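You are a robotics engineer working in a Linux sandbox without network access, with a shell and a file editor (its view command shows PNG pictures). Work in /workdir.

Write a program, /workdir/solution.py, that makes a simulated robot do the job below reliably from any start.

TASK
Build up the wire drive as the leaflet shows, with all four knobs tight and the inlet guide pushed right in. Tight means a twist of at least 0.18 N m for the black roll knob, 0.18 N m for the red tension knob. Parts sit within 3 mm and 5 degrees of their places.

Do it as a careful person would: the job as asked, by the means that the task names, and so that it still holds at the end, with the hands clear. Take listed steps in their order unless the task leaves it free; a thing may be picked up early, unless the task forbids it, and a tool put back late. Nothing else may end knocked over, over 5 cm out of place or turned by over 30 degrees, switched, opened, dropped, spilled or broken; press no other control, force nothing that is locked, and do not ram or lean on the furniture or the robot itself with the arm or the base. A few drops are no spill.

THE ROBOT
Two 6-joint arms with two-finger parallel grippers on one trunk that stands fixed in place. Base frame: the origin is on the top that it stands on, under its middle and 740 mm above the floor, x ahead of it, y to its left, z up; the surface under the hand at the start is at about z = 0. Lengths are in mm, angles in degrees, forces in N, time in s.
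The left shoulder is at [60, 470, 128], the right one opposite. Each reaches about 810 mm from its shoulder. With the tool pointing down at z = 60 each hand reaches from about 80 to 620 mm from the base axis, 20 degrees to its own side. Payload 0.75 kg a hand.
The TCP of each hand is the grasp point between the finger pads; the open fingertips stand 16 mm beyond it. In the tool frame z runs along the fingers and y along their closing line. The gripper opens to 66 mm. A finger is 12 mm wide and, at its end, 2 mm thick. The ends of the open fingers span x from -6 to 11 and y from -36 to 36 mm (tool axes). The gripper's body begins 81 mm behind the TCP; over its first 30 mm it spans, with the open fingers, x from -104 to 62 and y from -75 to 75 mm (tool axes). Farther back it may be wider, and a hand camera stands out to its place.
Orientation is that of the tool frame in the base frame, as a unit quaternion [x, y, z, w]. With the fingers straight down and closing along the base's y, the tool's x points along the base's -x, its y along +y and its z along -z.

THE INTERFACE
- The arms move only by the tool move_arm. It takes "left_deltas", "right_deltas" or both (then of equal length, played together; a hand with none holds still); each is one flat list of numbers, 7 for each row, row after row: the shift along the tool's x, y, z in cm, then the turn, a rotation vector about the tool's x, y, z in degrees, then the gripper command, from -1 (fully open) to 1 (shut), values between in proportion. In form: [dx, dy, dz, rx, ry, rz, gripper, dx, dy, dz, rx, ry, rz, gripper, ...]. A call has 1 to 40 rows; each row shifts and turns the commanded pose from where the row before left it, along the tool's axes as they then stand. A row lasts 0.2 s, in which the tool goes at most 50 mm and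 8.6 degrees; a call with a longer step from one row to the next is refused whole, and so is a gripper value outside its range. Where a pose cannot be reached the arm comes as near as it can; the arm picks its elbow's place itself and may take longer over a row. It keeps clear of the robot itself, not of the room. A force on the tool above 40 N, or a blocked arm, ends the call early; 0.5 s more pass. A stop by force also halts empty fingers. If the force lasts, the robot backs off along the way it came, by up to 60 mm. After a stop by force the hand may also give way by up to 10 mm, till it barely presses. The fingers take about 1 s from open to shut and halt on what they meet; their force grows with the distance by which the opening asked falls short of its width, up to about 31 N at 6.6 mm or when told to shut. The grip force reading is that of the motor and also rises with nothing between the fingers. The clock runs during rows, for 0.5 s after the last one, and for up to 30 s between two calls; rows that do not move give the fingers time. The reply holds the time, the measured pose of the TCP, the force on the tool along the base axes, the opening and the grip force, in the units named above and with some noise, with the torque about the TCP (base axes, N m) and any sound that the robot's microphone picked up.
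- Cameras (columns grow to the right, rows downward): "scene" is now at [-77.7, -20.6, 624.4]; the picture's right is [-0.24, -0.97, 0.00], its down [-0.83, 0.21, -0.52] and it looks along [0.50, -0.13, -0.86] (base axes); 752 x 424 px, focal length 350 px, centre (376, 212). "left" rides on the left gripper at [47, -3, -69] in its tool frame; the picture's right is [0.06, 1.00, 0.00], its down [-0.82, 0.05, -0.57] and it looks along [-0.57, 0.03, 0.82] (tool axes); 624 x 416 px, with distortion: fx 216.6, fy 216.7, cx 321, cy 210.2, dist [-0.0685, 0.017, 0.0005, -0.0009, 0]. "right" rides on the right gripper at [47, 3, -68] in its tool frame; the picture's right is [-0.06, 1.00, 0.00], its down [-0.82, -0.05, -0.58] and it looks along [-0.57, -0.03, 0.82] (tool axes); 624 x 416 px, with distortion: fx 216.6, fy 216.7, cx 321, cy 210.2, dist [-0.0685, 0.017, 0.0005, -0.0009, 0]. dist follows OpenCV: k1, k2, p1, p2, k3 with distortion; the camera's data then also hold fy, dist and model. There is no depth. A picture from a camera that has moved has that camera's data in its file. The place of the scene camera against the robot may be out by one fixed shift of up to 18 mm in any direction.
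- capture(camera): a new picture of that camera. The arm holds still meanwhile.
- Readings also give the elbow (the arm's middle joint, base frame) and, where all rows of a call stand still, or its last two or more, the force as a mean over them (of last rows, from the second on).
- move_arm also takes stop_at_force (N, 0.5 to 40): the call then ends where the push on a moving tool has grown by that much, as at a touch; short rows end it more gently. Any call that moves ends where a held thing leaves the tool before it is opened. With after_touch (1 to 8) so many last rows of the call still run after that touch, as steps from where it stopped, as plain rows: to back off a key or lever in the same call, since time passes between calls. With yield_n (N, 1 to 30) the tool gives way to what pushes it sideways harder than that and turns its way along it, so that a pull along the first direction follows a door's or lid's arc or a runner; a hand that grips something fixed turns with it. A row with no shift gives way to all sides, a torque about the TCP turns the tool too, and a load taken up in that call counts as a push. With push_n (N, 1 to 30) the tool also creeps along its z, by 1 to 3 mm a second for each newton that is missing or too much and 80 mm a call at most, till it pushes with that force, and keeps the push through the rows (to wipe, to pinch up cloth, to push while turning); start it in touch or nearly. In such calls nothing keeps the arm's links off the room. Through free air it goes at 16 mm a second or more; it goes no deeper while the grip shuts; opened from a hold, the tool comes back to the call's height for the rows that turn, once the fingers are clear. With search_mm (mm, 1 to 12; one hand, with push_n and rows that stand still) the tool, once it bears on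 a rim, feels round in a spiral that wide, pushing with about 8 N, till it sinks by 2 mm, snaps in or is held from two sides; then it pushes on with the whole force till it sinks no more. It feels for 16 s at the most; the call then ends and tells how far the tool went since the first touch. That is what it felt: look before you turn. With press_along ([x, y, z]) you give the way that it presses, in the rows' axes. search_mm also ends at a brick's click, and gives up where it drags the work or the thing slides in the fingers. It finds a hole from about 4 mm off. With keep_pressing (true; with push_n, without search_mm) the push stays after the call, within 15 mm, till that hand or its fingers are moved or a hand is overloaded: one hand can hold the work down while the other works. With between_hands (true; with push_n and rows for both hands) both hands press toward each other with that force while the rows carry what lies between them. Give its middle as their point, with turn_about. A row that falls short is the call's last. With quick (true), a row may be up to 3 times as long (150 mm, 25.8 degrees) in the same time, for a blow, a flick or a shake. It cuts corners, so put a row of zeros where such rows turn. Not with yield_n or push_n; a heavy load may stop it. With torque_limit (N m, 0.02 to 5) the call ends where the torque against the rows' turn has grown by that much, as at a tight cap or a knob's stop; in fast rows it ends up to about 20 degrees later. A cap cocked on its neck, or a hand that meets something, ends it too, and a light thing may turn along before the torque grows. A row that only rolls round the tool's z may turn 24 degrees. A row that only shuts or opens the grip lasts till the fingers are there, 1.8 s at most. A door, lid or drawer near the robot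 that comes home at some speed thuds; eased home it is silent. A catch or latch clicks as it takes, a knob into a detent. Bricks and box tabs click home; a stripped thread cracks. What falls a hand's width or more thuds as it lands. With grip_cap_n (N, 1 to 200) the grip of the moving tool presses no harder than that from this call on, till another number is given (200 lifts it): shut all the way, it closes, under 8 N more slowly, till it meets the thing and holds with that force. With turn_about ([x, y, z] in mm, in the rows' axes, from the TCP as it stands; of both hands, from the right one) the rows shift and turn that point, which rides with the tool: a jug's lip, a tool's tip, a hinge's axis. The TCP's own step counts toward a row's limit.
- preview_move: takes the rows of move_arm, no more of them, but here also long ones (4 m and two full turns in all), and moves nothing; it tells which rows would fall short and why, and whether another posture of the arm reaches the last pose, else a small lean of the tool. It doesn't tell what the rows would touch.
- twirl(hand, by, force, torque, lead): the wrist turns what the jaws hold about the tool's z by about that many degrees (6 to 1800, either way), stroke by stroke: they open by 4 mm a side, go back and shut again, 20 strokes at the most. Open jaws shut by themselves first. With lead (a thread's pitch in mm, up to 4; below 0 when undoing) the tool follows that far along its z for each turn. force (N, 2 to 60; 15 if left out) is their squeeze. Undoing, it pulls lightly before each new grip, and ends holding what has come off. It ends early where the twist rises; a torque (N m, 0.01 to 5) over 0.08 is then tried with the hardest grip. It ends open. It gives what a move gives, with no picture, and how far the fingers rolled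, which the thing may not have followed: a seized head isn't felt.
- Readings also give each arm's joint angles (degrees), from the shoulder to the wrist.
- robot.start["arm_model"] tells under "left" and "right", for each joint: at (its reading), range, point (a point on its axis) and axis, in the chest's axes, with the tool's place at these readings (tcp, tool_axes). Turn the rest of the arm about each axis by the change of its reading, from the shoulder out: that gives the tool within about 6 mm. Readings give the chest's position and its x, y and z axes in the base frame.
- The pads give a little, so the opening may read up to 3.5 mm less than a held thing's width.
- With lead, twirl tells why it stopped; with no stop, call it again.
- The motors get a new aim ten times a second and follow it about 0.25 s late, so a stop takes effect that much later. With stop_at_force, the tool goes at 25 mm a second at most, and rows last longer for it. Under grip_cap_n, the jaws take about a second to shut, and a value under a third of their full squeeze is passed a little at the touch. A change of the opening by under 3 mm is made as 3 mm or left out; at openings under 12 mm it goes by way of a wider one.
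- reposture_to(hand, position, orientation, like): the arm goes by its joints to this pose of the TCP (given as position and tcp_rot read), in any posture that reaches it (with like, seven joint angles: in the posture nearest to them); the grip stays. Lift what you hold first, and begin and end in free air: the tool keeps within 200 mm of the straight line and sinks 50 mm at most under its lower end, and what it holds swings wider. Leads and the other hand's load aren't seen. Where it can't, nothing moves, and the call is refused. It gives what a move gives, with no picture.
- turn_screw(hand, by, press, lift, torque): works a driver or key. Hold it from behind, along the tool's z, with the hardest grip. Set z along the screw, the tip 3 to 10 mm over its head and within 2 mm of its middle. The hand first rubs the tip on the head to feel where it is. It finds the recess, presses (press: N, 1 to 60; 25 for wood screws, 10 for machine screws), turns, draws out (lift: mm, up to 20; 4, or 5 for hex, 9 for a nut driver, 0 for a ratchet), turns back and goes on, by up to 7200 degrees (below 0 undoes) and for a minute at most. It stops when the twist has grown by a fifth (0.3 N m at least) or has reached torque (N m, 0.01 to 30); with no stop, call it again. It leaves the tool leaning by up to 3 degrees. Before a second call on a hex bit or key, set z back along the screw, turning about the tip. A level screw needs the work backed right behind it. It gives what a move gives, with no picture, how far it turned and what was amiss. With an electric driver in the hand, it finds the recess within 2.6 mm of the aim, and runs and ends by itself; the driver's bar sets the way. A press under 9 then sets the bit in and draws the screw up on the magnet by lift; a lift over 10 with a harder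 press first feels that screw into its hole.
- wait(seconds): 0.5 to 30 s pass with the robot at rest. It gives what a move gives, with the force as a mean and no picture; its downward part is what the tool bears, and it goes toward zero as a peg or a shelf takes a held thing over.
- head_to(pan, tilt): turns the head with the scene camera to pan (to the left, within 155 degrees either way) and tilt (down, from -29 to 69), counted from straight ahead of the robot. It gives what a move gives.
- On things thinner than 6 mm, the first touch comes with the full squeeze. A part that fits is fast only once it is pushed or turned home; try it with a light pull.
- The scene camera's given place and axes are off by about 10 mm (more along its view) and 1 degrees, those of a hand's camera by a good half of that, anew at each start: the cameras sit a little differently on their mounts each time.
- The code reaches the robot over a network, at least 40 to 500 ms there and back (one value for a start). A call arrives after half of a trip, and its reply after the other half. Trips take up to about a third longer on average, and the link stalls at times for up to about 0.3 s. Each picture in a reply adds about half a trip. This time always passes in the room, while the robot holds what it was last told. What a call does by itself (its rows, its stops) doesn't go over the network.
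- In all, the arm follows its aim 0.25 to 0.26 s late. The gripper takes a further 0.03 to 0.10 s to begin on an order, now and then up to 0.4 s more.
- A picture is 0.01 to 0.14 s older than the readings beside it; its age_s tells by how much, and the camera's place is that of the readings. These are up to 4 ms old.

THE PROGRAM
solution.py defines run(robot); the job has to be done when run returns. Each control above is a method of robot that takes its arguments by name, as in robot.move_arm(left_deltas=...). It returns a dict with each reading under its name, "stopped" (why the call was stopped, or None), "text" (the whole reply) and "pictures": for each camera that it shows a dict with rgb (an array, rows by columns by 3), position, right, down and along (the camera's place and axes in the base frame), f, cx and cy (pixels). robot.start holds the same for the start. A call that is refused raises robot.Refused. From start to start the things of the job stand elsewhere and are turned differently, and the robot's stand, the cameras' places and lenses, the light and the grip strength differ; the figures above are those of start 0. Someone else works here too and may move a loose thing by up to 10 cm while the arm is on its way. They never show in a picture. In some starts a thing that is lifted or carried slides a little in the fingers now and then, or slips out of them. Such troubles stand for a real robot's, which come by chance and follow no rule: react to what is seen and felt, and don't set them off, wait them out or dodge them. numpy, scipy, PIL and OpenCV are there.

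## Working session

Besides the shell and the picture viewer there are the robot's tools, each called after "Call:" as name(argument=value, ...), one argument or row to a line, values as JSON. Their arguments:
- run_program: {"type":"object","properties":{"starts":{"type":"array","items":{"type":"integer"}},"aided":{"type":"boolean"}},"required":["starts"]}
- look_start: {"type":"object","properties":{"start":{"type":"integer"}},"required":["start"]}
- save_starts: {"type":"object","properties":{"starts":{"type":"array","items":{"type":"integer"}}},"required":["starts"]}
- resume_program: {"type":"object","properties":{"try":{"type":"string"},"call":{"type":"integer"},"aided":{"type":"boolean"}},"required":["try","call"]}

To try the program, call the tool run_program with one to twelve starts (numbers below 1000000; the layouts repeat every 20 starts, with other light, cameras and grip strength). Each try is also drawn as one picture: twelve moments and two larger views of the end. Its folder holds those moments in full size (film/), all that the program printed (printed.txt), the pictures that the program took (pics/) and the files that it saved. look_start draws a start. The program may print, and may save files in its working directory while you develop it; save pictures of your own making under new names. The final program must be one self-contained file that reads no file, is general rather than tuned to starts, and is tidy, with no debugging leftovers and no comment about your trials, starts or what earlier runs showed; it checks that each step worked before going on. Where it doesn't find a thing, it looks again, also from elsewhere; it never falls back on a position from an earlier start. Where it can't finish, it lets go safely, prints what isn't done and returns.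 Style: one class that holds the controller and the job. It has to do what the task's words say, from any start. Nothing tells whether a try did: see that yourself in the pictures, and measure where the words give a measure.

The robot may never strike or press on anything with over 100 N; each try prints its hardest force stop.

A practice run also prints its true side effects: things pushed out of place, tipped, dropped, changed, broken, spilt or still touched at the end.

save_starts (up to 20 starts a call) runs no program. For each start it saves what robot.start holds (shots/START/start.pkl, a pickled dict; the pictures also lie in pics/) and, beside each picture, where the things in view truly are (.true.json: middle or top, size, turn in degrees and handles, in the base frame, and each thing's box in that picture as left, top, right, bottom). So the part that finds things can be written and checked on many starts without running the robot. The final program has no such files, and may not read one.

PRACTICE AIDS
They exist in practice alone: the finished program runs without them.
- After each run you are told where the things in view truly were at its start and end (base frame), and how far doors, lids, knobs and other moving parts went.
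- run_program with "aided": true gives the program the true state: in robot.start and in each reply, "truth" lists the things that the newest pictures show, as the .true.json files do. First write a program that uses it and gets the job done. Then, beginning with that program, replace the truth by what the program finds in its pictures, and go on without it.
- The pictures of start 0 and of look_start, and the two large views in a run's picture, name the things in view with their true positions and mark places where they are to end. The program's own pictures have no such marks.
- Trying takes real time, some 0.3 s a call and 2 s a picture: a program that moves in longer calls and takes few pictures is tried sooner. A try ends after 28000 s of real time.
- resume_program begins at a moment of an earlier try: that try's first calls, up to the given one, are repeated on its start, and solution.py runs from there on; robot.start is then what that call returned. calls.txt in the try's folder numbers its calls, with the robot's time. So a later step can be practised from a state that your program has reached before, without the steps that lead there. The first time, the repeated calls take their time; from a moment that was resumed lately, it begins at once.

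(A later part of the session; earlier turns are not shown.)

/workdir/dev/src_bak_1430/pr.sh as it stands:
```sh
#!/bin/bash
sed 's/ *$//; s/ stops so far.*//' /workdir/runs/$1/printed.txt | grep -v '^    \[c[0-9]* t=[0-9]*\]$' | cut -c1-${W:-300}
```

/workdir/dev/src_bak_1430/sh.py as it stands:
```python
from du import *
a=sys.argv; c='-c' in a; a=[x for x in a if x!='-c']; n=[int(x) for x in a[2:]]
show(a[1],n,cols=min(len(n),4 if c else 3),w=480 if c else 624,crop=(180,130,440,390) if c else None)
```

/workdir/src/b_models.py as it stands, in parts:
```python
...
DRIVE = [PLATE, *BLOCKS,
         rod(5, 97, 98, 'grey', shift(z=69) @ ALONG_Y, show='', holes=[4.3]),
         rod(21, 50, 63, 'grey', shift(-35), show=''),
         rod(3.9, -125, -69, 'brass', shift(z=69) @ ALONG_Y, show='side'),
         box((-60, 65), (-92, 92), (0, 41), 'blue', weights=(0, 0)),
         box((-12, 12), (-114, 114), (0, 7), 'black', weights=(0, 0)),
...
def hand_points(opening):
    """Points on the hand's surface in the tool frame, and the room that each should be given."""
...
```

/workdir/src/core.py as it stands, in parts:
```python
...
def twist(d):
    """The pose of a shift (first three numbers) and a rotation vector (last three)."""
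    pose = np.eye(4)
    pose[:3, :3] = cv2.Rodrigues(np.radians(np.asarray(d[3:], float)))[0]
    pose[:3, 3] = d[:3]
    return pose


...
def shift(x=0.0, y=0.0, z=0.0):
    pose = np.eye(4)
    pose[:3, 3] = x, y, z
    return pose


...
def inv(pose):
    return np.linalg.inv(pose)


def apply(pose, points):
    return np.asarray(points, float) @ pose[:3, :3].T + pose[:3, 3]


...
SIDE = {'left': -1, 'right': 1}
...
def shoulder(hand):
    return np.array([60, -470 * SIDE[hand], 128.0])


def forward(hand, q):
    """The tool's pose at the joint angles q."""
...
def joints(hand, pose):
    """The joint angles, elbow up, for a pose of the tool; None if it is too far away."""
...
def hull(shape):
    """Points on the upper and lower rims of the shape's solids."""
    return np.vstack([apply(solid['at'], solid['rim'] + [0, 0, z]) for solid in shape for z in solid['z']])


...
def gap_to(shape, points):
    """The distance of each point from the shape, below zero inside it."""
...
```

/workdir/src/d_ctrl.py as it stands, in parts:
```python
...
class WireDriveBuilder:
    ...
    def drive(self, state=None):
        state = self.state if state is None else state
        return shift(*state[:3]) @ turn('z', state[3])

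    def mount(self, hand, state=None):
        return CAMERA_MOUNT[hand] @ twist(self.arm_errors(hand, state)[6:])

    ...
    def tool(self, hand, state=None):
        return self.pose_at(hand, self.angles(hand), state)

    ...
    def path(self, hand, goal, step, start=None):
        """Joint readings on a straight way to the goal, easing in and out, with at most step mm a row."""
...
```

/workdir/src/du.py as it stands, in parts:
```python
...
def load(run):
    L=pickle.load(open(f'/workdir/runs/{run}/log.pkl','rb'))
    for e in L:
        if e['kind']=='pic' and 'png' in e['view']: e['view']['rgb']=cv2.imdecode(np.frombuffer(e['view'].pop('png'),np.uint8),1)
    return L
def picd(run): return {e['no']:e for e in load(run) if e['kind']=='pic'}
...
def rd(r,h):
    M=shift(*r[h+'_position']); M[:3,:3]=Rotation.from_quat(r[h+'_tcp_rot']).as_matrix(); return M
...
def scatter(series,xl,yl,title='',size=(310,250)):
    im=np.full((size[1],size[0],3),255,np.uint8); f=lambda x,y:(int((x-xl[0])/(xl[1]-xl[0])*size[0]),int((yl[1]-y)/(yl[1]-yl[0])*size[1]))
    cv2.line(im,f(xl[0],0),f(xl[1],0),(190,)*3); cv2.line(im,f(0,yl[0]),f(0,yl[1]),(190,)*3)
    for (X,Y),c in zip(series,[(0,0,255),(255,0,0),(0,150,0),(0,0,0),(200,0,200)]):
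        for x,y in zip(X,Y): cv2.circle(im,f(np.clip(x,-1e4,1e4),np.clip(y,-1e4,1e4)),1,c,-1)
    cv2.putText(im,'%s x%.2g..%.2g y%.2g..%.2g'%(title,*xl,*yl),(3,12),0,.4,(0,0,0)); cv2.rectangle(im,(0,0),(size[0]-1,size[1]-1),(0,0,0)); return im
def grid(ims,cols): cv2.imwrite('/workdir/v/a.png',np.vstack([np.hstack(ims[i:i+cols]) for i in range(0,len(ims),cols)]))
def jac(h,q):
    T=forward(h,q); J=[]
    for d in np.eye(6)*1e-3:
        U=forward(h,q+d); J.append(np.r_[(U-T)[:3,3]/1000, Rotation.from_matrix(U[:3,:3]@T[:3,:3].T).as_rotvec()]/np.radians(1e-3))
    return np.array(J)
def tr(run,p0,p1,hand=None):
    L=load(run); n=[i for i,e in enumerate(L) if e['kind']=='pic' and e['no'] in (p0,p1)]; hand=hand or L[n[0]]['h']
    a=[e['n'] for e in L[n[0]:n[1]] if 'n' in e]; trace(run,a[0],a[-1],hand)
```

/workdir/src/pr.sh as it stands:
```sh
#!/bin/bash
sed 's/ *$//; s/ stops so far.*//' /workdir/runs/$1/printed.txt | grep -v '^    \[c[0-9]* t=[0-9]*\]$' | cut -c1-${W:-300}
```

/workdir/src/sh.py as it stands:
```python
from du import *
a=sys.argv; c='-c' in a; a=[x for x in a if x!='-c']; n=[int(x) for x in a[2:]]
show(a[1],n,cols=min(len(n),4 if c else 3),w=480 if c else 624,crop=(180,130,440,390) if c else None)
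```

```bash
cd /workdir/src; python - <<'E'
from du import *
tr('021_start122',35,36)
L=load('021_start122'); P=picd('021_start122')
print(P[35]['state'])
for e in L:
    if e.get('n') in range(160,168) and 'r' in e: print(e['n'],e['r']['right_joint angles'],e['r']['right_elbow'])
print(); tr('021_start131',118,120)
E
python sh.py 021_start122 35 36 37; cp ../v/a.png ../v/b.png; python sh.py 021_start131 118 119 120 -c; ./pr.sh 021_start122 | head -12
```

```text
158 rows 1 sum [0. 0. 0. 0. 0. 0.] {} -> [105.43 122.48  62.06] tilt 23.8 roll 7 w 34.9 F [-0.4, 1.0, 0.6] 
159 rows 3 sum [-0.01  4.33 -5.87  0.06 -0.98 -0.17] {} -> [100.3  123.11  56.19] tilt 23.4 roll 8 w 34.9 F [8.7, 10.5, -0.9] 
160 rows 5 sum [17.07 -6.64 37.09  0.33  1.21 -0.04] {'stop_at_force': 20} -> [100.65 124.17  38.68] tilt 24.3 roll 8 w 34.9 F [0.9, 2.2, 7.1] 
161 rows 2 sum [ 2.94 -1.56  6.29  0.1   0.3   1.1 ] {} -> [103.28 125.08  38.27] tilt 25.2 roll 8 w 34.9 F [2.8, 4.2, 14.1] 
162 rows 2 sum [ 2.15  2.61  1.94  0.11  0.95 -0.24] {} -> [103.21 124.51  38.  ] tilt 24.8 roll 9 w 34.9 F [0.7, -0.5, 10.1] 
163 rows 2 sum [ 9.95  0.31  7.9  -0.13  1.59 -0.54] {} -> [103.18 124.61  37.87] tilt 24.8 roll 9 w 34.9 F [9.2, 11.2, 16.5] 
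164 rows 2 sum [ 4.46 -1.05  4.78  0.45  0.81 -0.82] {} -> [103.1  124.6   37.88] tilt 24.8 roll 8 w 34.9 F [11.5, 13.4, 18.1] 
165 rows 2 sum [ 4.55  0.03  4.81  0.11  0.79 -0.2 ] {} -> [103.02 124.71  37.82] tilt 24.8 roll 8 w 34.9 F [8.0, 10.6, 20.5] 
166 rows 2 sum [ 4.66  0.97  4.71 -0.3   0.8   0.08] {} -> [102.92 124.8   37.81] tilt 24.8 roll 8 w 34.9 F [10.2, 12.3, 25.1] 
167 rows 2 sum [ 4.49 -0.27  4.71  0.04  0.76 -0.03] {} -> [102.81 124.91  37.71] tilt 24.8 roll 8 w 34.9 F [13.4, 16.2, 28.6] 
168 rows 1 sum [0 0 0 0 0 0] {'hand': 'right', 'position': [449.9940047927953, 19.758699725788915, 54.46635620952205], 'orientation': [-0.3541339643863749, 0.9085444220796779, 0.11589524523105048, 0.1889562396660361], 'like': [51.2, 44.3, 0.0, 61.1, 1.0, 50.6, 8.1]} -> [103.14 124.6   38.22] tilt 24.8 roll 8 w 34.9 F [-0.7, -0.6, -0.5] 
169 rows 8 sum [-20.73   5.52 -42.68  -0.64  -1.02  -0.48] {} -> [101.89 123.62  69.59] tilt 24.1 roll 7 w 34.9 F [0.1, 0.1, -3.6] 
172 rows 1 sum [0. 0. 0. 0. 0. 0.] {} -> [101.76 123.74  70.58] tilt 24.3 roll 8 w 47.9 F [2.4, 2.6, -3.1] 
174 rows 3 sum [15.81 -2.89 24.61  0.85  2.43  0.04] {} -> [102.37 123.09  62.53] tilt 24.1 roll 8 w 47.9 F [-3.6, -4.6, 0.0] 
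   pic 36
[338.54 -99.82  -0.76   0.23   0.48  -0.05   0.24  -1.39   0.29   3.75   0.45  -0.73  -9.42   0.16  -0.4    0.12   2.33   0.41  -0.17  -5.52  -0.68   2.62   2.13  -2.28   3.54   0.32  -0.2   -0.13]
160 [51.3, 44.0, 0.0, 61.3, 1.0, 51.2, 7.5] [217.0, -274.1, 302.1]
161 [51.2, 44.1, 0.0, 61.5, 1.1, 50.1, 8.0] [218.0, -274.0, 301.8]
162 [51.2, 44.2, 0.0, 61.2, 1.0, 50.6, 8.5] [218.1, -274.0, 301.2]
163 [51.1, 44.3, 0.0, 61.2, 1.1, 50.6, 8.4] [218.1, -274.0, 301.2]
164 [51.2, 44.3, 0.0, 61.2, 0.9, 50.6, 8.4] [218.1, -274.0, 301.2]
165 [51.2, 44.3, 0.0, 61.2, 0.9, 50.6, 8.2] [218.1, -274.0, 301.2]
166 [51.2, 44.3, 0.0, 61.2, 0.9, 50.6, 8.2] [218.1, -274.0, 301.2]
167 [51.2, 44.3, 0.0, 61.1, 1.0, 50.6, 8.1] [218.2, -272.9, 301.0]

662 rows 2 sum [ 0.72  2.76 16.43 -1.04 -1.2  -0.1 ] {} -> [ 44.85 -63.24 112.1 ] tilt 0.2 roll -160 w 25.2 F [-0.4, -0.5, 1.8] 
663 rows 2 sum [-1.33 -4.05  3.52  0.4  -0.34  0.34] {} -> [ 44.35 -63.33 108.37] tilt 0.6 roll -160 w 25.2 F [-1.4, -1.6, 1.0] 
664 rows 3 sum [  2.61  -0.99 -26.93   0.76   2.11   0.06] {} -> [ 43.93 -62.44 117.35] tilt 0.3 roll -160 w 25.2 F [-0.5, 1.1, -3.4] 
665 rows 3 sum [-2.08  2.   24.44 -1.1  -1.55 -0.11] {} -> [ 44.47 -62.04 107.61] tilt 0.1 roll -160 w 25.2 F [1.9, 2.3, 1.9] 
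666 rows 2 sum [ 1.02 -0.11 -4.85 -0.    0.01 -0.47] {} -> [ 44.14 -62.83 112.85] tilt 0.3 roll -160 w 25.2 F [-5.3, -6.1, -1.2] 
667 rows 6 sum [0. 0. 0. 0. 0. 0.] {'push_n': 4} -> [ 46.28 -60.74 107.92] tilt 0.8 roll -161 w 25.2 F [4.4, 4.4, 11.2] 
   pic 119
669 rows 17 sum [  0.    0.    0.    0.    0.  325.9] {'push_n': 3} -> [ 44.37 -61.7  106.27] tilt 0.3 roll 165 w 25.2 F [-0.2, 0.3, 1.9] 
670 rows 3 sum [0. 0. 0. 0. 0. 0.] {'push_n': 5} -> [ 43.35 -62.8  109.14] tilt 0.5 roll 165 w 25.2 F [-3.9, -5.3, -1.3] 
671 rows 1 sum [0 0 0 0 0 0] {'hand': 'right', 'position': [382.55863213989755, -55.04805580105486, 118.6384848901686], 'orientation': [0.830880512596301, 0.5557218002706195, 0.02821909849735894, 0.0038127380825238467], 'like': [52.7, 34.8, 0.0, 61.7, -1.5, 82.0, 165.3]} -> [ 43.05 -63.3  109.55] tilt 0.6 roll 165 w 25.2 F [-4.1, -4.4, -1.8] 
672 rows 2 sum [0. 0. 0. 0. 0. 0.] {} -> [ 43.76 -62.3  109.61] tilt 0.4 roll 165 w 37.2 F [1.4, 2.6, 1.1] 
673 rows 16 sum [   0.      0.      0.      0.      0.   -325.53] {} -> [ 42.95 -63.69 108.45] tilt 0.6 roll -160 w 37.2 F [-3.5, -4.7, -2.2] 
   pic 120
  #0 drive 0.74 leaflet 0.76
  #10 calibrated left [0.64 0.76 0.79 0.77 0.82 0.84 0.72 0.81]
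  #21 calibrated right [0.74 0.7  0.89 0.81 0.84 0.87 0.68 0.66 0.77]
  #22 survey set() [('pressur', 431.0, -316.0, 0.88), ('pressur', 242.0, -146.0, 0.83), ('inlet g', 214.0, 83.0, 0.88), ('centre ', 216.0, -23.0, 0.86), ('gear', 329.0, 199.0, 0.82), ('red kno', 176.0, -283.0, 0.81), ('black k', 298.0, -355.0, 0.77), ('feed ro', 160.0, -31.0, 0.73), ('black k', 342.
  #22 == STEP centre guide [ 0.  0. 50.] t=127
  #22 plan right centre guide cost 0.5 fit tilt 0 [219.17 -22.06  33.42] [ 342.17 -100.07   82.66]
  #23 loose [('centre guide', array([209.17, -22.94,   0.09]), 18, 0.96)]
  #23 at grasp [ 0.72  0.51 -0.2  -0.07  0.21  0.13]
  #24 held centre guide share 0.95 [ 0.76  0.15 -0.99 -0.27 -0.67  0.27] w 32.9
  #25 held centre guide share 0.98 [ 0.13  0.05 -0.25 -0.06 -0.07 -0.06] w 32.9
  #25 drive right share 0.78 wide 0.78 [-0.01  0.    0.02  0.13 -0.01  0.06]
  #26 held centre guide share 0.98 [ 0.04 -0.04 -0.02 -0.03 -0.15  0.15] w 32.9
```

View /workdir/v/b.png

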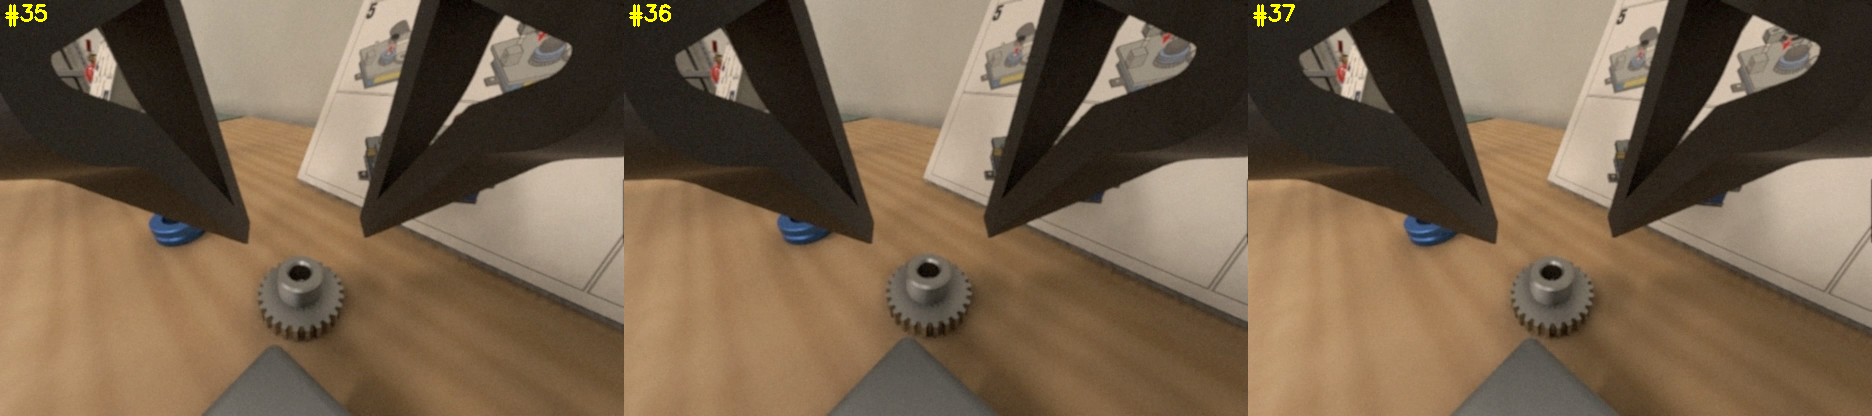

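View /workdir/v/a.png

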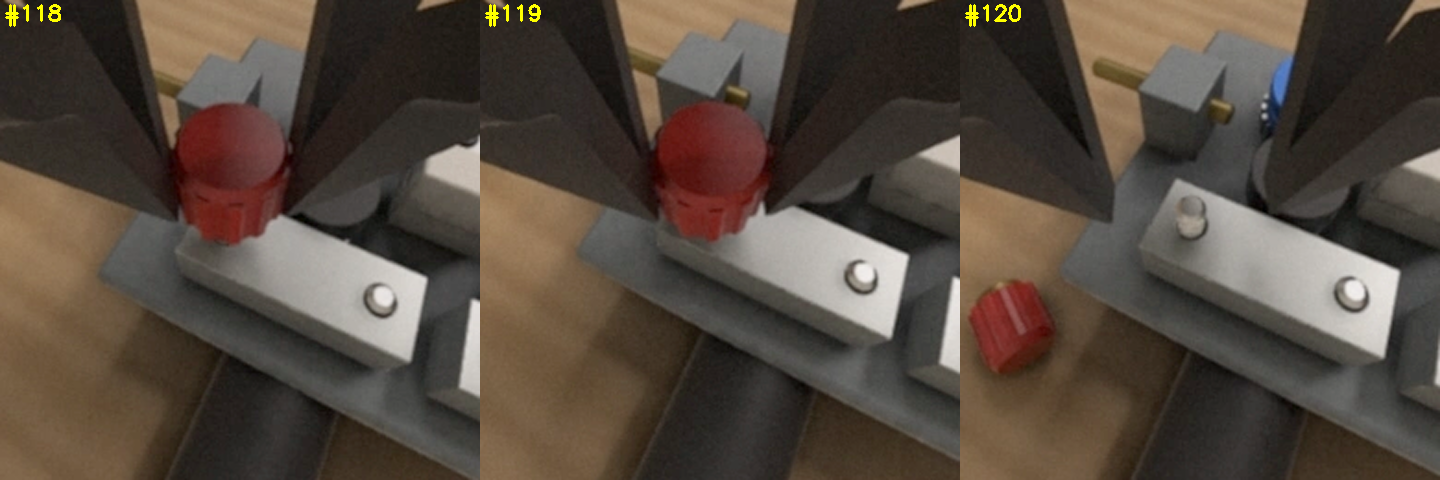

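View /workdir/runs/021_start122/film.png

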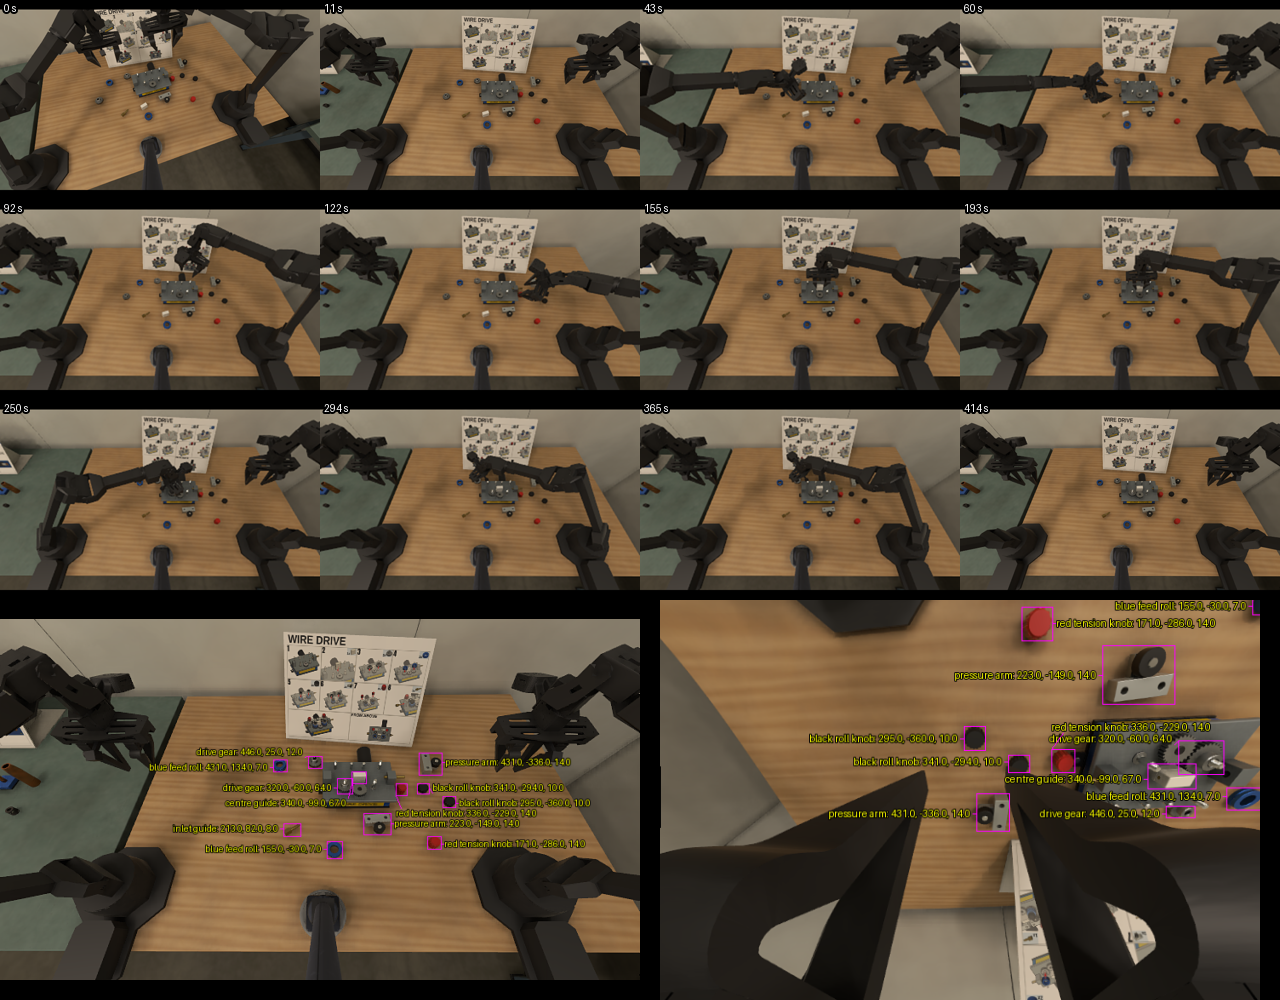

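```bash
cd /workdir/src; python - <<'E'
from du import *
L=load('021_start122'); P=picd('021_start122')
e=[e for e in L if e.get('n')==163][0]
class R: start=e['r']
B=WireDriveBuilder(R); B.state=P[35]['state']; T=B.tool('right')
pts,m=hand_points(35); W=apply(inv(B.drive())@T,pts); g=gap_to(DRIVE,W)
for i in np.argsort(g)[:8]: print(pts[i],W[i],'%.1f'%g[i],m[i])
D=apply(inv(T)@B.drive(),hull(DRIVE[:3])); print('drive pts in tool frame'); 
for c in ([70,100,50],[70,90,50],[60,100,50],[50,100,50],[44,63,81],[13,98,81],[13,76,81],[70,70,50]): print(c,apply(inv(T)@B.drive(),c))
print(B.mount('right'))
for n in (163,165,167):
    e=[e for e in L if e.get('n')==n][0]; F=np.array(e['r']['right_wrist_force']); M=np.array(e['r']['right_moment'])
    print('F tool',T[:3,:3].T@F,'M tool',T[:3,:3].T@M, 'line point',T[:3,:3].T@np.cross(F,M)/(F@F)*1000)
E
grep -h pulled /workdir/runs/0{17,19,21}*/printed.txt | sed -E 's/.*pulled (\S+) \[.*, (.*)\].*/\1 \2/' | sort -n | awk '{printf "%s/%s ", $1,$2}'; grep -n "camera\|body" /workdir/src/b_models.py
```

```text
[ 68. -15. -60.] [51.54 53.07 63.66] 8.6 6.341968911917098
[ 68.  15. -85.] [23.19 67.11 86.55] 11.6 8.0
[ 68.  15. -60.] [30.6  74.55 63.86] 13.8 6.341968911917098
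[ 68. -15. -85.] [44.13 45.63 86.34] 14.5 8.0
[ 23.    22.65 -35.  ] [ 62.   115.89  60.13] 18.8 4.269430051813472
[ 28.    23.65 -45.  ] [ 55.08 110.47  67.11] 20.1 5.098445595854923
[ 18.    21.65 -25.  ] [ 68.93 121.3   53.15] 21.5 3.4404145077720205
[ 42. -15. -58.] [69.08 70.09 72.76] 22.2 6.176165803108808
drive pts in tool frame
[70, 100, 50] [ 32.07   5.62 -28.17]
[70, 90, 50] [ 38.39  -1.54 -31.14]
[60, 100, 50] [ 38.59  12.61 -31.13]
[50, 100, 50] [ 45.11  19.59 -34.1 ]
[44, 63, 81] [ 59.36  -2.51 -75.02]
[13, 98, 81] [ 57.47  44.19 -73.79]
[13, 76, 81] [ 71.36  28.44 -80.34]
[70, 70, 50] [ 51.02 -15.86 -37.1 ]
[[ -0.06  -0.82  -0.57  46.65]
 [  1.    -0.05  -0.04   4.61]
 [  0.    -0.57   0.82 -63.99]
 [  0.     0.     0.     1.  ]]
F tool [-20.01   1.65  -8.91] M tool [ 0.35  2.2  -0.  ] line point [ 40.68  -6.48 -92.55]
F tool [-20.53   2.09 -13.07] M tool [0.47 2.44 0.02] line point [ 53.58  -9.56 -85.65]
F tool [-30.99   2.36 -17.16] M tool [ 0.52  3.55 -0.01] line point [ 48.33  -7.42 -88.31]
-0.0/-6.3 -0.0/-8.0 -0.0/-8.4 -0.0/-9.9 0.0/-10.4 0.0/-11.1 0.0/-9.2 0.0/-9.3 0.1/-10.0 0.1/-10.1 0.1/-10.3 0.1/-10.3 0.1/-10.4 0.1/-10.4 0.1/-10.8 0.1/-11.3 0.1/-11.4 0.1/-11.5 0.1/-11.5 0.1/-11.8 0.1/-11.9 0.1/-12.2 0.1/-12.2 0.1/-12.3 0.1/-12.5 0.1/-12.7 0.1/-12.7 0.1/-12.8 0.1/-13.3 0.1/-13.5 0.1/-14.3 0.1/-15.4 0.1/-4.9 0.1/-6.9 0.1/-7.5 0.1/-7.5 0.1/-7.5 0.1/-7.6 0.1/-7.6 0.1/-7.9 0.1/-8.3 0.1/-8.3 0.1/-8.3 0.1/-8.6 0.1/-8.6 0.1/-8.8 0.1/-8.9 0.1/-9.0 0.1/-9.1 0.1/-9.2 0.1/-9.3 0.1/-9.5 0.1/-9.5 0.1/-9.6 0.1/-9.6 0.1/-9.7 0.1/-9.7 0.1/-9.7 0.1/-9.8 0.2/-10.0 0.2/-10.3 0.2/-10.4 0.2/-10.4 0.2/-10.5 0.2/-10.8 0.2/-10.9 0.2/-10.9 0.2/-10.9 0.2/-11.0 0.2/-11.3 0.2/-11.5 0.2/-11.5 0.2/-11.6 0.2/-11.8 0.2/-12.0 0.2/-12.0 0.2/-12.3 0.2/-12.4 0.2/-12.4 0.2/-12.9 0.2/-13.0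 0.2/-13.0 0.2/-13.9 0.2/-14.0 0.2/-14.4 0.2/-14.9 0.2/-15.2 0.2/-15.5 0.2/-15.9 0.2/-16.2 0.2/-16.2 0.2/-6.9 0.2/-7.5 0.2/-8.3 0.2/-8.7 0.2/-8.9 0.2/-9.1 0.2/-9.3 0.2/-9.7 0.3/-10.6 0.3/-11.6 0.3/-12.4 0.3/-12.8 0.3/-13.3 0.3/-14.2 0.3/-16.2 0.3/-18.1 0.3/-9.0 0.3/-9.4 0.4/-10.0 0.5/-11.3 0.5/-14.3 0.6/-7.8 0.7/-14.3 0.8/-14.6 0.8/-15.1 1.4/-12.2 1.5/-10.5 2.9/-1.3 4.0/-1.7 10.8/-2.2 
```

```bash
cd /workdir/src; python - <<'E'
import cv2,glob,numpy as np
f=sorted(glob.glob('/workdir/runs/021_start122/film/*.png')); print(f); 
ims=[cv2.imread(x) for x in f]; print(ims[0].shape)
H,W=ims[0].shape[:2]
a=ims[9][int(H*.15):int(H*.6),int(W*.35):int(W*.7)]; b=ims[3][int(H*.2):int(H*.65),int(W*.15):int(W*.5)]
c=ims[5][int(H*.1):int(H*.55),int(W*.0):int(W*.35)]; d=ims[2][int(H*.15):int(H*.6),int(W*.65):int(W*1)]
o=[cv2.resize((255*(x/255.)**.55).astype(np.uint8),(800,580),interpolation=cv2.INTER_CUBIC) for x in (a,b,c,d)]
cv2.imwrite('/workdir/v/a.png',np.vstack([np.hstack(o[:2]),np.hstack(o[2:])]))
E
```

```text
['/workdir/runs/021_start122/film/00_0s.png', '/workdir/runs/021_start122/film/01_11s.png', '/workdir/runs/021_start122/film/02_43s.png', '/workdir/runs/021_start122/film/03_60s.png', '/workdir/runs/021_start122/film/04_92s.png', '/workdir/runs/021_start122/film/05_122s.png', '/workdir/runs/021_start122/film/06_155s.png', '/workdir/runs/021_start122/film/07_193s.png', '/workdir/runs/021_start122/film/08_250s.png', '/workdir/runs/021_start122/film/09_294s.png', '/workdir/runs/021_start122/film/10_365s.png', '/workdir/runs/021_start122/film/11_414s.png']
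(400, 640, 3)
```

View /workdir/v/a.png

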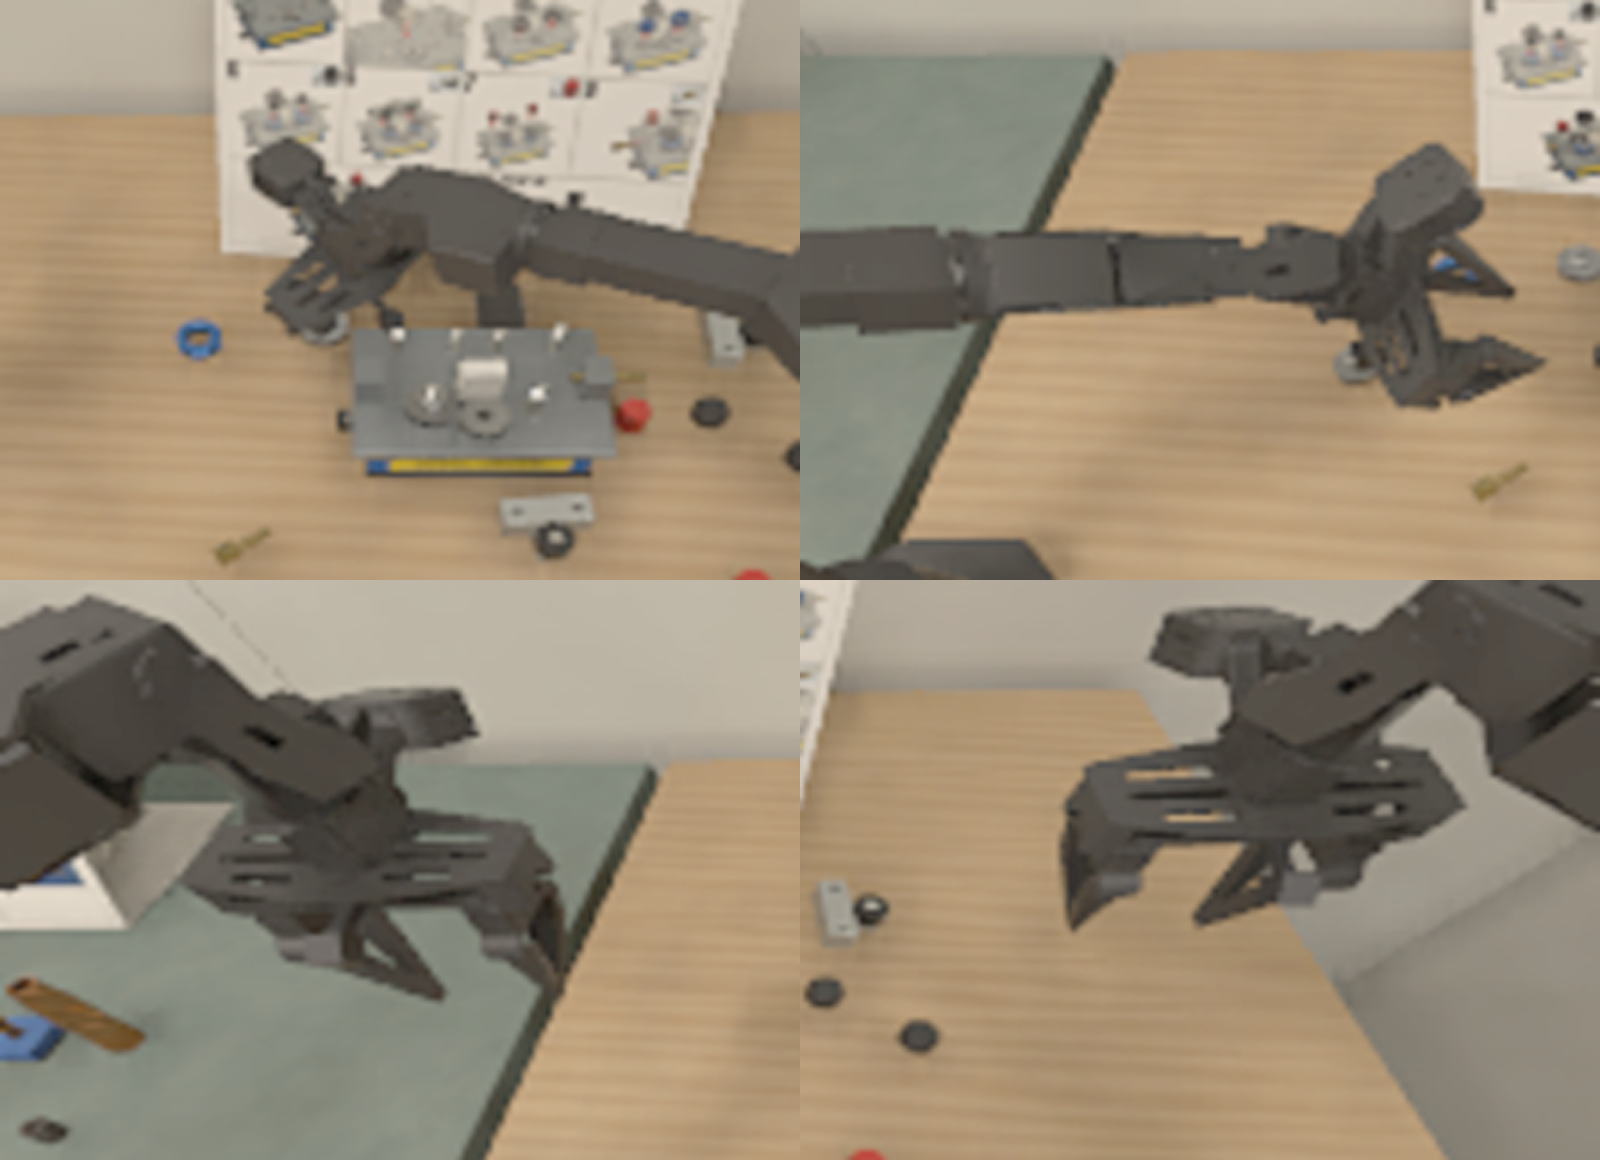

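```bash
cd /workdir/src; cat > t14.py <<'E'
from du import *
import os
S=[]
runs=[r for r in sorted(os.listdir('/workdir/runs')) if r.startswith(('019','017','021'))]
for ri,run in enumerate(runs):
    L=pickle.load(open(f'/workdir/runs/{run}/log.pkl','rb'))
    C={h:None for h in SIDE}; prev=None; chain=0
    for e in L:
        if 'r' not in e or 'n' not in e: continue
        k=e['args']; r=e['r']
        if e['kind']=='reposture_to':
            h=k['hand']; M=shift(*k['position']); M[:3,:3]=Rotation.from_quat(k['orientation']).as_matrix(); C[h]=M; chain+=1
        elif e['kind']=='move_arm':
            h='left' if 'left_deltas' in k else 'right'
            d=np.reshape(k[h+'_deltas'],(-1,7))
            if r['stopped'] or 'push_n' in k or 'yield_n' in k: C[h]=None
            elif C[h] is not None:
                qs=[joints(h,C[h])]
                for row in d: C[h]=C[h]@twist(row[:6]*[10,10,10,1,1,1]); qs.append(joints(h,C[h]))
                q=joints(h,rd(r,h)); q0=joints(h,rd(prev,h))
                if q is not None and q0 is not None and all(x is not None for x in qs):
                    S.append(dict(run=ri,h=h,n=e['n'],chain=chain,qs=np.array(qs),q=q,q0=q0,jr=np.delete(r[h+'_joint angles'],2),jr0=np.delete(prev[h+'_joint angles'],2),F=np.r_[r[h+'_wrist_force'],r[h+'_moment']],grip=d[-1,6],w=r[h+'_width'],z=rd(r,h)[2,3],hold=int((~d[:,:6].any(1)).sum()),dt=r['time_s']-prev['time_s'],opt=[x for x in k if 'deltas' not in x]))
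        prev=r
pickle.dump((runs,S),open('/tmp/S.pkl','wb')); print(len(S))
E
python t14.py; python - <<'E'
import sys; sys.path.insert(0,'/workdir/src')
from du import *
runs,S=pickle.load(open('/tmp/S.pkl','rb'))
d=np.array([s['q']-s['jr'] for s in S]); q2=np.array([s['q'][2] for s in S])
for lo,hi in ((0,40),(40,50),(50,70),(70,160)):
    m=(q2>lo)&(q2<=hi); print(lo,hi,m.sum(),d[m].mean(0),d[m].std(0))
for s in S:
    if runs[s['run']]=='021_start122' and s['n']<141 or runs[s['run']]=='021_start131' and 640<s['n']<667:
        print(s['n'],s['h'][0],'rows',len(s['qs'])-1,'dcmd',(s['qs'][-1]-s['qs'][0])[:5],'dq',(s['jr']-s['jr0'])[:5],'off',(s['qs'][-1]-s['jr'])[:5],'tau',(jac(s['h'],s['q'])@s['F'])[:5],'q2 %.0f'%s['q'][2])
E
```

```text
8678
0 40 323 [-0.   -0.07  0.06  0.01  0.04  0.05] [0.04 0.11 0.22 0.05 0.16 0.05]
40 50 472 [-0.   -0.09  0.11  0.01 -0.01  0.04] [0.04 0.07 0.13 0.06 0.12 0.06]
50 70 2800 [-0.   -0.08  0.09  0.01  0.01  0.04] [0.04 0.06 0.09 0.06 0.1  0.06]
70 160 5083 [ 0.   -0.08  0.09  0.   -0.01  0.05] [0.04 0.05 0.06 0.07 0.08 0.09]
107 r rows 3 dcmd [0. 0. 0. 0. 0.] dq [ 0.   0.   0.  -0.1  0. ] off [ 0.06 -1.14 -0.16  0.09 -0.14] tau [-0.15  0.26  0.3  -0.03  0.08] q2 83
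108 r rows 8 dcmd [ 0.   -2.56 -4.37  0.    6.05] dq [ 0.  -1.8 -3.5  0.1  5.7] off [ 0.06 -1.9  -1.03 -0.01  0.21] tau [ 0.12  1.37  0.72 -0.08 -0.23] q2 79
110 r rows 3 dcmd [-0.33 -0.84  1.25  0.36 -1.67] dq [-0.3 -0.8  0.3  0.3 -1.2] off [ 0.03 -1.94 -0.08  0.04 -0.26] tau [ 0.07 -0.29 -2.28  0.08 -1.47] q2 79
111 r rows 1 dcmd [0. 0. 0. 0. 0.] dq [ 0.  -0.3  0.4  0.  -0.5] off [ 0.03 -1.64 -0.48  0.04  0.24] tau [ 0.03  0.09 -2.37  0.05 -1.75] q2 80
114 r rows 17 dcmd [-24.83 -48.76  34.12  -0.28  16.08] dq [-24.9 -49.8  33.9  -0.3  16.4] off [ 0.1  -0.6  -0.26  0.06 -0.08] tau [-0.01  0.22 -0.17 -0.04 -0.35] q2 114
642 l rows 34 dcmd [-24.13 -61.19  57.61   0.24   4.49] dq [-24.  -62.5  57.    0.3   4.9] off [-0.08 -0.73 -0.1   0.01 -0.22] tau [ 0.06 -0.06 -0.99  0.17 -0.39] q2 114
645 r rows 1 dcmd [0. 0. 0. 0. 0.] dq [0.  0.  0.  0.1 0. ] off [-0.02 -0.32 -0.3  -0.08  0.07] tau [-0.12 -0.09 -0.07 -0.11  0.02] q2 114
647 r rows 15 dcmd [ 15.15  19.78  19.21   0.17 -38.36] dq [ 15.   20.1  18.8   0.2 -38.2] off [ 0.12 -0.64  0.11 -0.12 -0.09] tau [ 0.02 -0.48 -1.26 -0.   -0.51] q2 133
649 r rows 1 dcmd [0. 0. 0. 0. 0.] dq [0. 0. 0. 0. 0.] off [ 0.12 -0.64  0.11 -0.12 -0.09] tau [ 0.02 -0.07 -0.48  0.03 -0.25] q2 133
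650 r rows 3 dcmd [-0.17  1.32  1.4  -0.7  -2.  ] dq [ 0.   0.8  1.2 -0.8 -1.9] off [-0.05 -0.12  0.31 -0.02 -0.19] tau [ 0.12 -0.66 -0.8   0.14 -0.03] q2 134
651 r rows 7 dcmd [-0.01  3.4   1.87  0.79 -5.31] dq [ 0.   3.4  2.2  0.2 -5.6] off [-0.06 -0.12 -0.02  0.57  0.1 ] tau [ 0.06 -0.4  -0.3  -0.07  0.13] q2 136
652 r rows 2 dcmd [-0.08  0.62 -0.81  0.18 -0.54] dq [ 0.   0.6 -0.1  0.4 -0.6] off [-0.14 -0.1  -0.73  0.35  0.16] tau [-0.05  0.41  1.63 -0.07  0.93] q2 136
653 r rows 3 dcmd [0. 0. 0. 0. 0.] dq [ 0.   0.4 -0.4  0.1  0.1] off [-0.14 -0.5  -0.33  0.25  0.06] tau [-0.08  0.17  0.77 -0.06  0.29] q2 136
654 r rows 8 dcmd [ 0.   -4.28 -1.34 -0.68  5.14] dq [-0.2 -3.6 -0.9 -0.3  4.7] off [ 0.06 -1.19 -0.77 -0.13  0.5 ] tau [-0.    0.88  0.76  0.11 -0.12] q2 135
657 r rows 40 dcmd [  7.88  22.98 -43.72   0.01  21.58] dq [  7.8  22.3 -44.1  -0.2  22.1] off [ 0.15 -0.51 -0.39  0.08 -0.02] tau [0.18 0.66 1.68 0.09 0.79] q2 91
658 r rows 23 dcmd [  2.    17.49 -31.14   0.    12.86] dq [  2.1  18.6 -32.    0.   13.1] off [ 0.05 -1.61  0.48  0.08 -0.25] tau [ 0.05 -0.02 -1.14 -0.04 -0.98] q2 59
660 r rows 4 dcmd [-0.31 -1.09  2.58  0.46 -2.36] dq [-0.1 -0.1  2.3  0.3 -2. ] off [-0.17 -2.6   0.75  0.25 -0.62] tau [-0.16 -0.21 -2.49 -0.11 -2.07] q2 61
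662 r rows 2 dcmd [-0.12  1.79  0.03 -0.59 -0.34] dq [-0.1 -0.1  0.3 -0.4 -0.6] off [-0.18 -0.72  0.48  0.06 -0.36] tau [ 0.01 -0.86 -0.33  0.04  0.19] q2 62
663 r rows 2 dcmd [ 0.27  0.3   0.16  0.48 -0.27] dq [0.  0.5 0.  0.1 0. ] off [ 0.09 -0.91  0.64  0.44 -0.62] tau [ 0.1  -0.44  0.23 -0.02  0.45] q2 62
664 r rows 3 dcmd [ 0.06 -2.01 -1.64  0.    1.41] dq [ 0.  -0.4 -1.1  0.2  1.2] off [ 0.15 -2.52  0.1   0.24 -0.41] tau [ 0.57  1.62  0.75  0.18 -0.25] q2 60
665 r rows 3 dcmd [ 0.02  1.8   1.55 -0.52 -1.52] dq [ 0.   0.1  1.8 -0.1 -2.2] off [ 0.17 -0.82 -0.15 -0.18  0.27] tau [-0.08 -0.93 -1.15  0.01 -0.48] q2 62
666 r rows 2 dcmd [-0.01  0.07 -1.06 -0.    0.99] dq [ 0.   0.  -1.1  0.   1.5] off [ 0.16 -0.75 -0.11 -0.18 -0.24] tau [0.25 0.61 2.06 0.15 1.46] q2 61
```

```bash
cd /workdir/src; python - <<'E'
from du import *
runs,S=pickle.load(open('/tmp/S.pkl','rb'))
ims=[]
for j in (0,1,2,4):
    A=[]
    for s in S:
        dq=np.diff(s['qs'][:,j]); mv=np.abs(np.diff(s['qs'],axis=0)).max(1)>1e-3
        if not mv.any() or s['opt'] or s['q'][2]<45 or np.abs(s['F'][:3]).max()>12: continue
        dq=dq[mv]; tot=s['jr'][j]-s['jr0'][j]; sg=np.sign(dq[-1])
        if (np.sign(dq[-3:])!=sg).any() or sg*tot<.25: continue
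        reach=np.hypot(*(forward(s['h'],s['q'])[:2,3]-shoulder(s['h'])[:2]))
        f=np.array([0.1, 0.15 + 0.0013 * reach, 0.38, 0.2, 0.25, 0.18]); sag=np.array([0,f[1]+.2,.45,0,0,0])
        off=s['qs'][-1][j]-s['q'][j]
        A.append((sg,abs(dq[-1]),sg*(off+sag[j]-sg*f[j]),len(dq),abs(tot),s['run']))
    A=np.array(A)
    for lo,hi,name in ((1,1,'1 row'),(2,3,'2-3'),(4,99,'4+')):
        m=(A[:,3]>=lo)&(A[:,3]<=hi)
        ims.append(scatter([(A[m&(A[:,0]==g),1],A[m&(A[:,0]==g),2]) for g in (1,-1)],(0,3),(-1.2,1.2),'q%d %s'%(j,name),(500,260)))
        print(j,name,m.sum(),[ (A[m&(A[:,0]==g),2].mean().round(2),A[m&(A[:,0]==g),2].std().round(2)) for g in (1,-1)])
grid(ims,3)
E
```

```text
0 1 row 292 [(0.0, 0.12), (-0.01, 0.11)]
0 2-3 350 [(0.03, 0.13), (0.04, 0.12)]
0 4+ 337 [(0.02, 0.12), (0.03, 0.12)]
1 1 row 1077 [(-0.09, 0.18), (0.1, 0.2)]
1 2-3 698 [(-0.07, 0.21), (0.16, 0.21)]
1 4+ 874 [(-0.13, 0.2), (0.1, 0.22)]
2 1 row 1329 [(-0.04, 0.3), (0.0, 0.29)]
2 2-3 944 [(-0.02, 0.31), (0.09, 0.34)]
2 4+ 904 [(-0.05, 0.3), (0.06, 0.25)]
4 1 row 1580 [(-0.09, 0.23), (-0.11, 0.26)]
4 2-3 976 [(-0.09, 0.3), (-0.06, 0.28)]
4 4+ 908 [(-0.06, 0.23), (-0.08, 0.28)]
```

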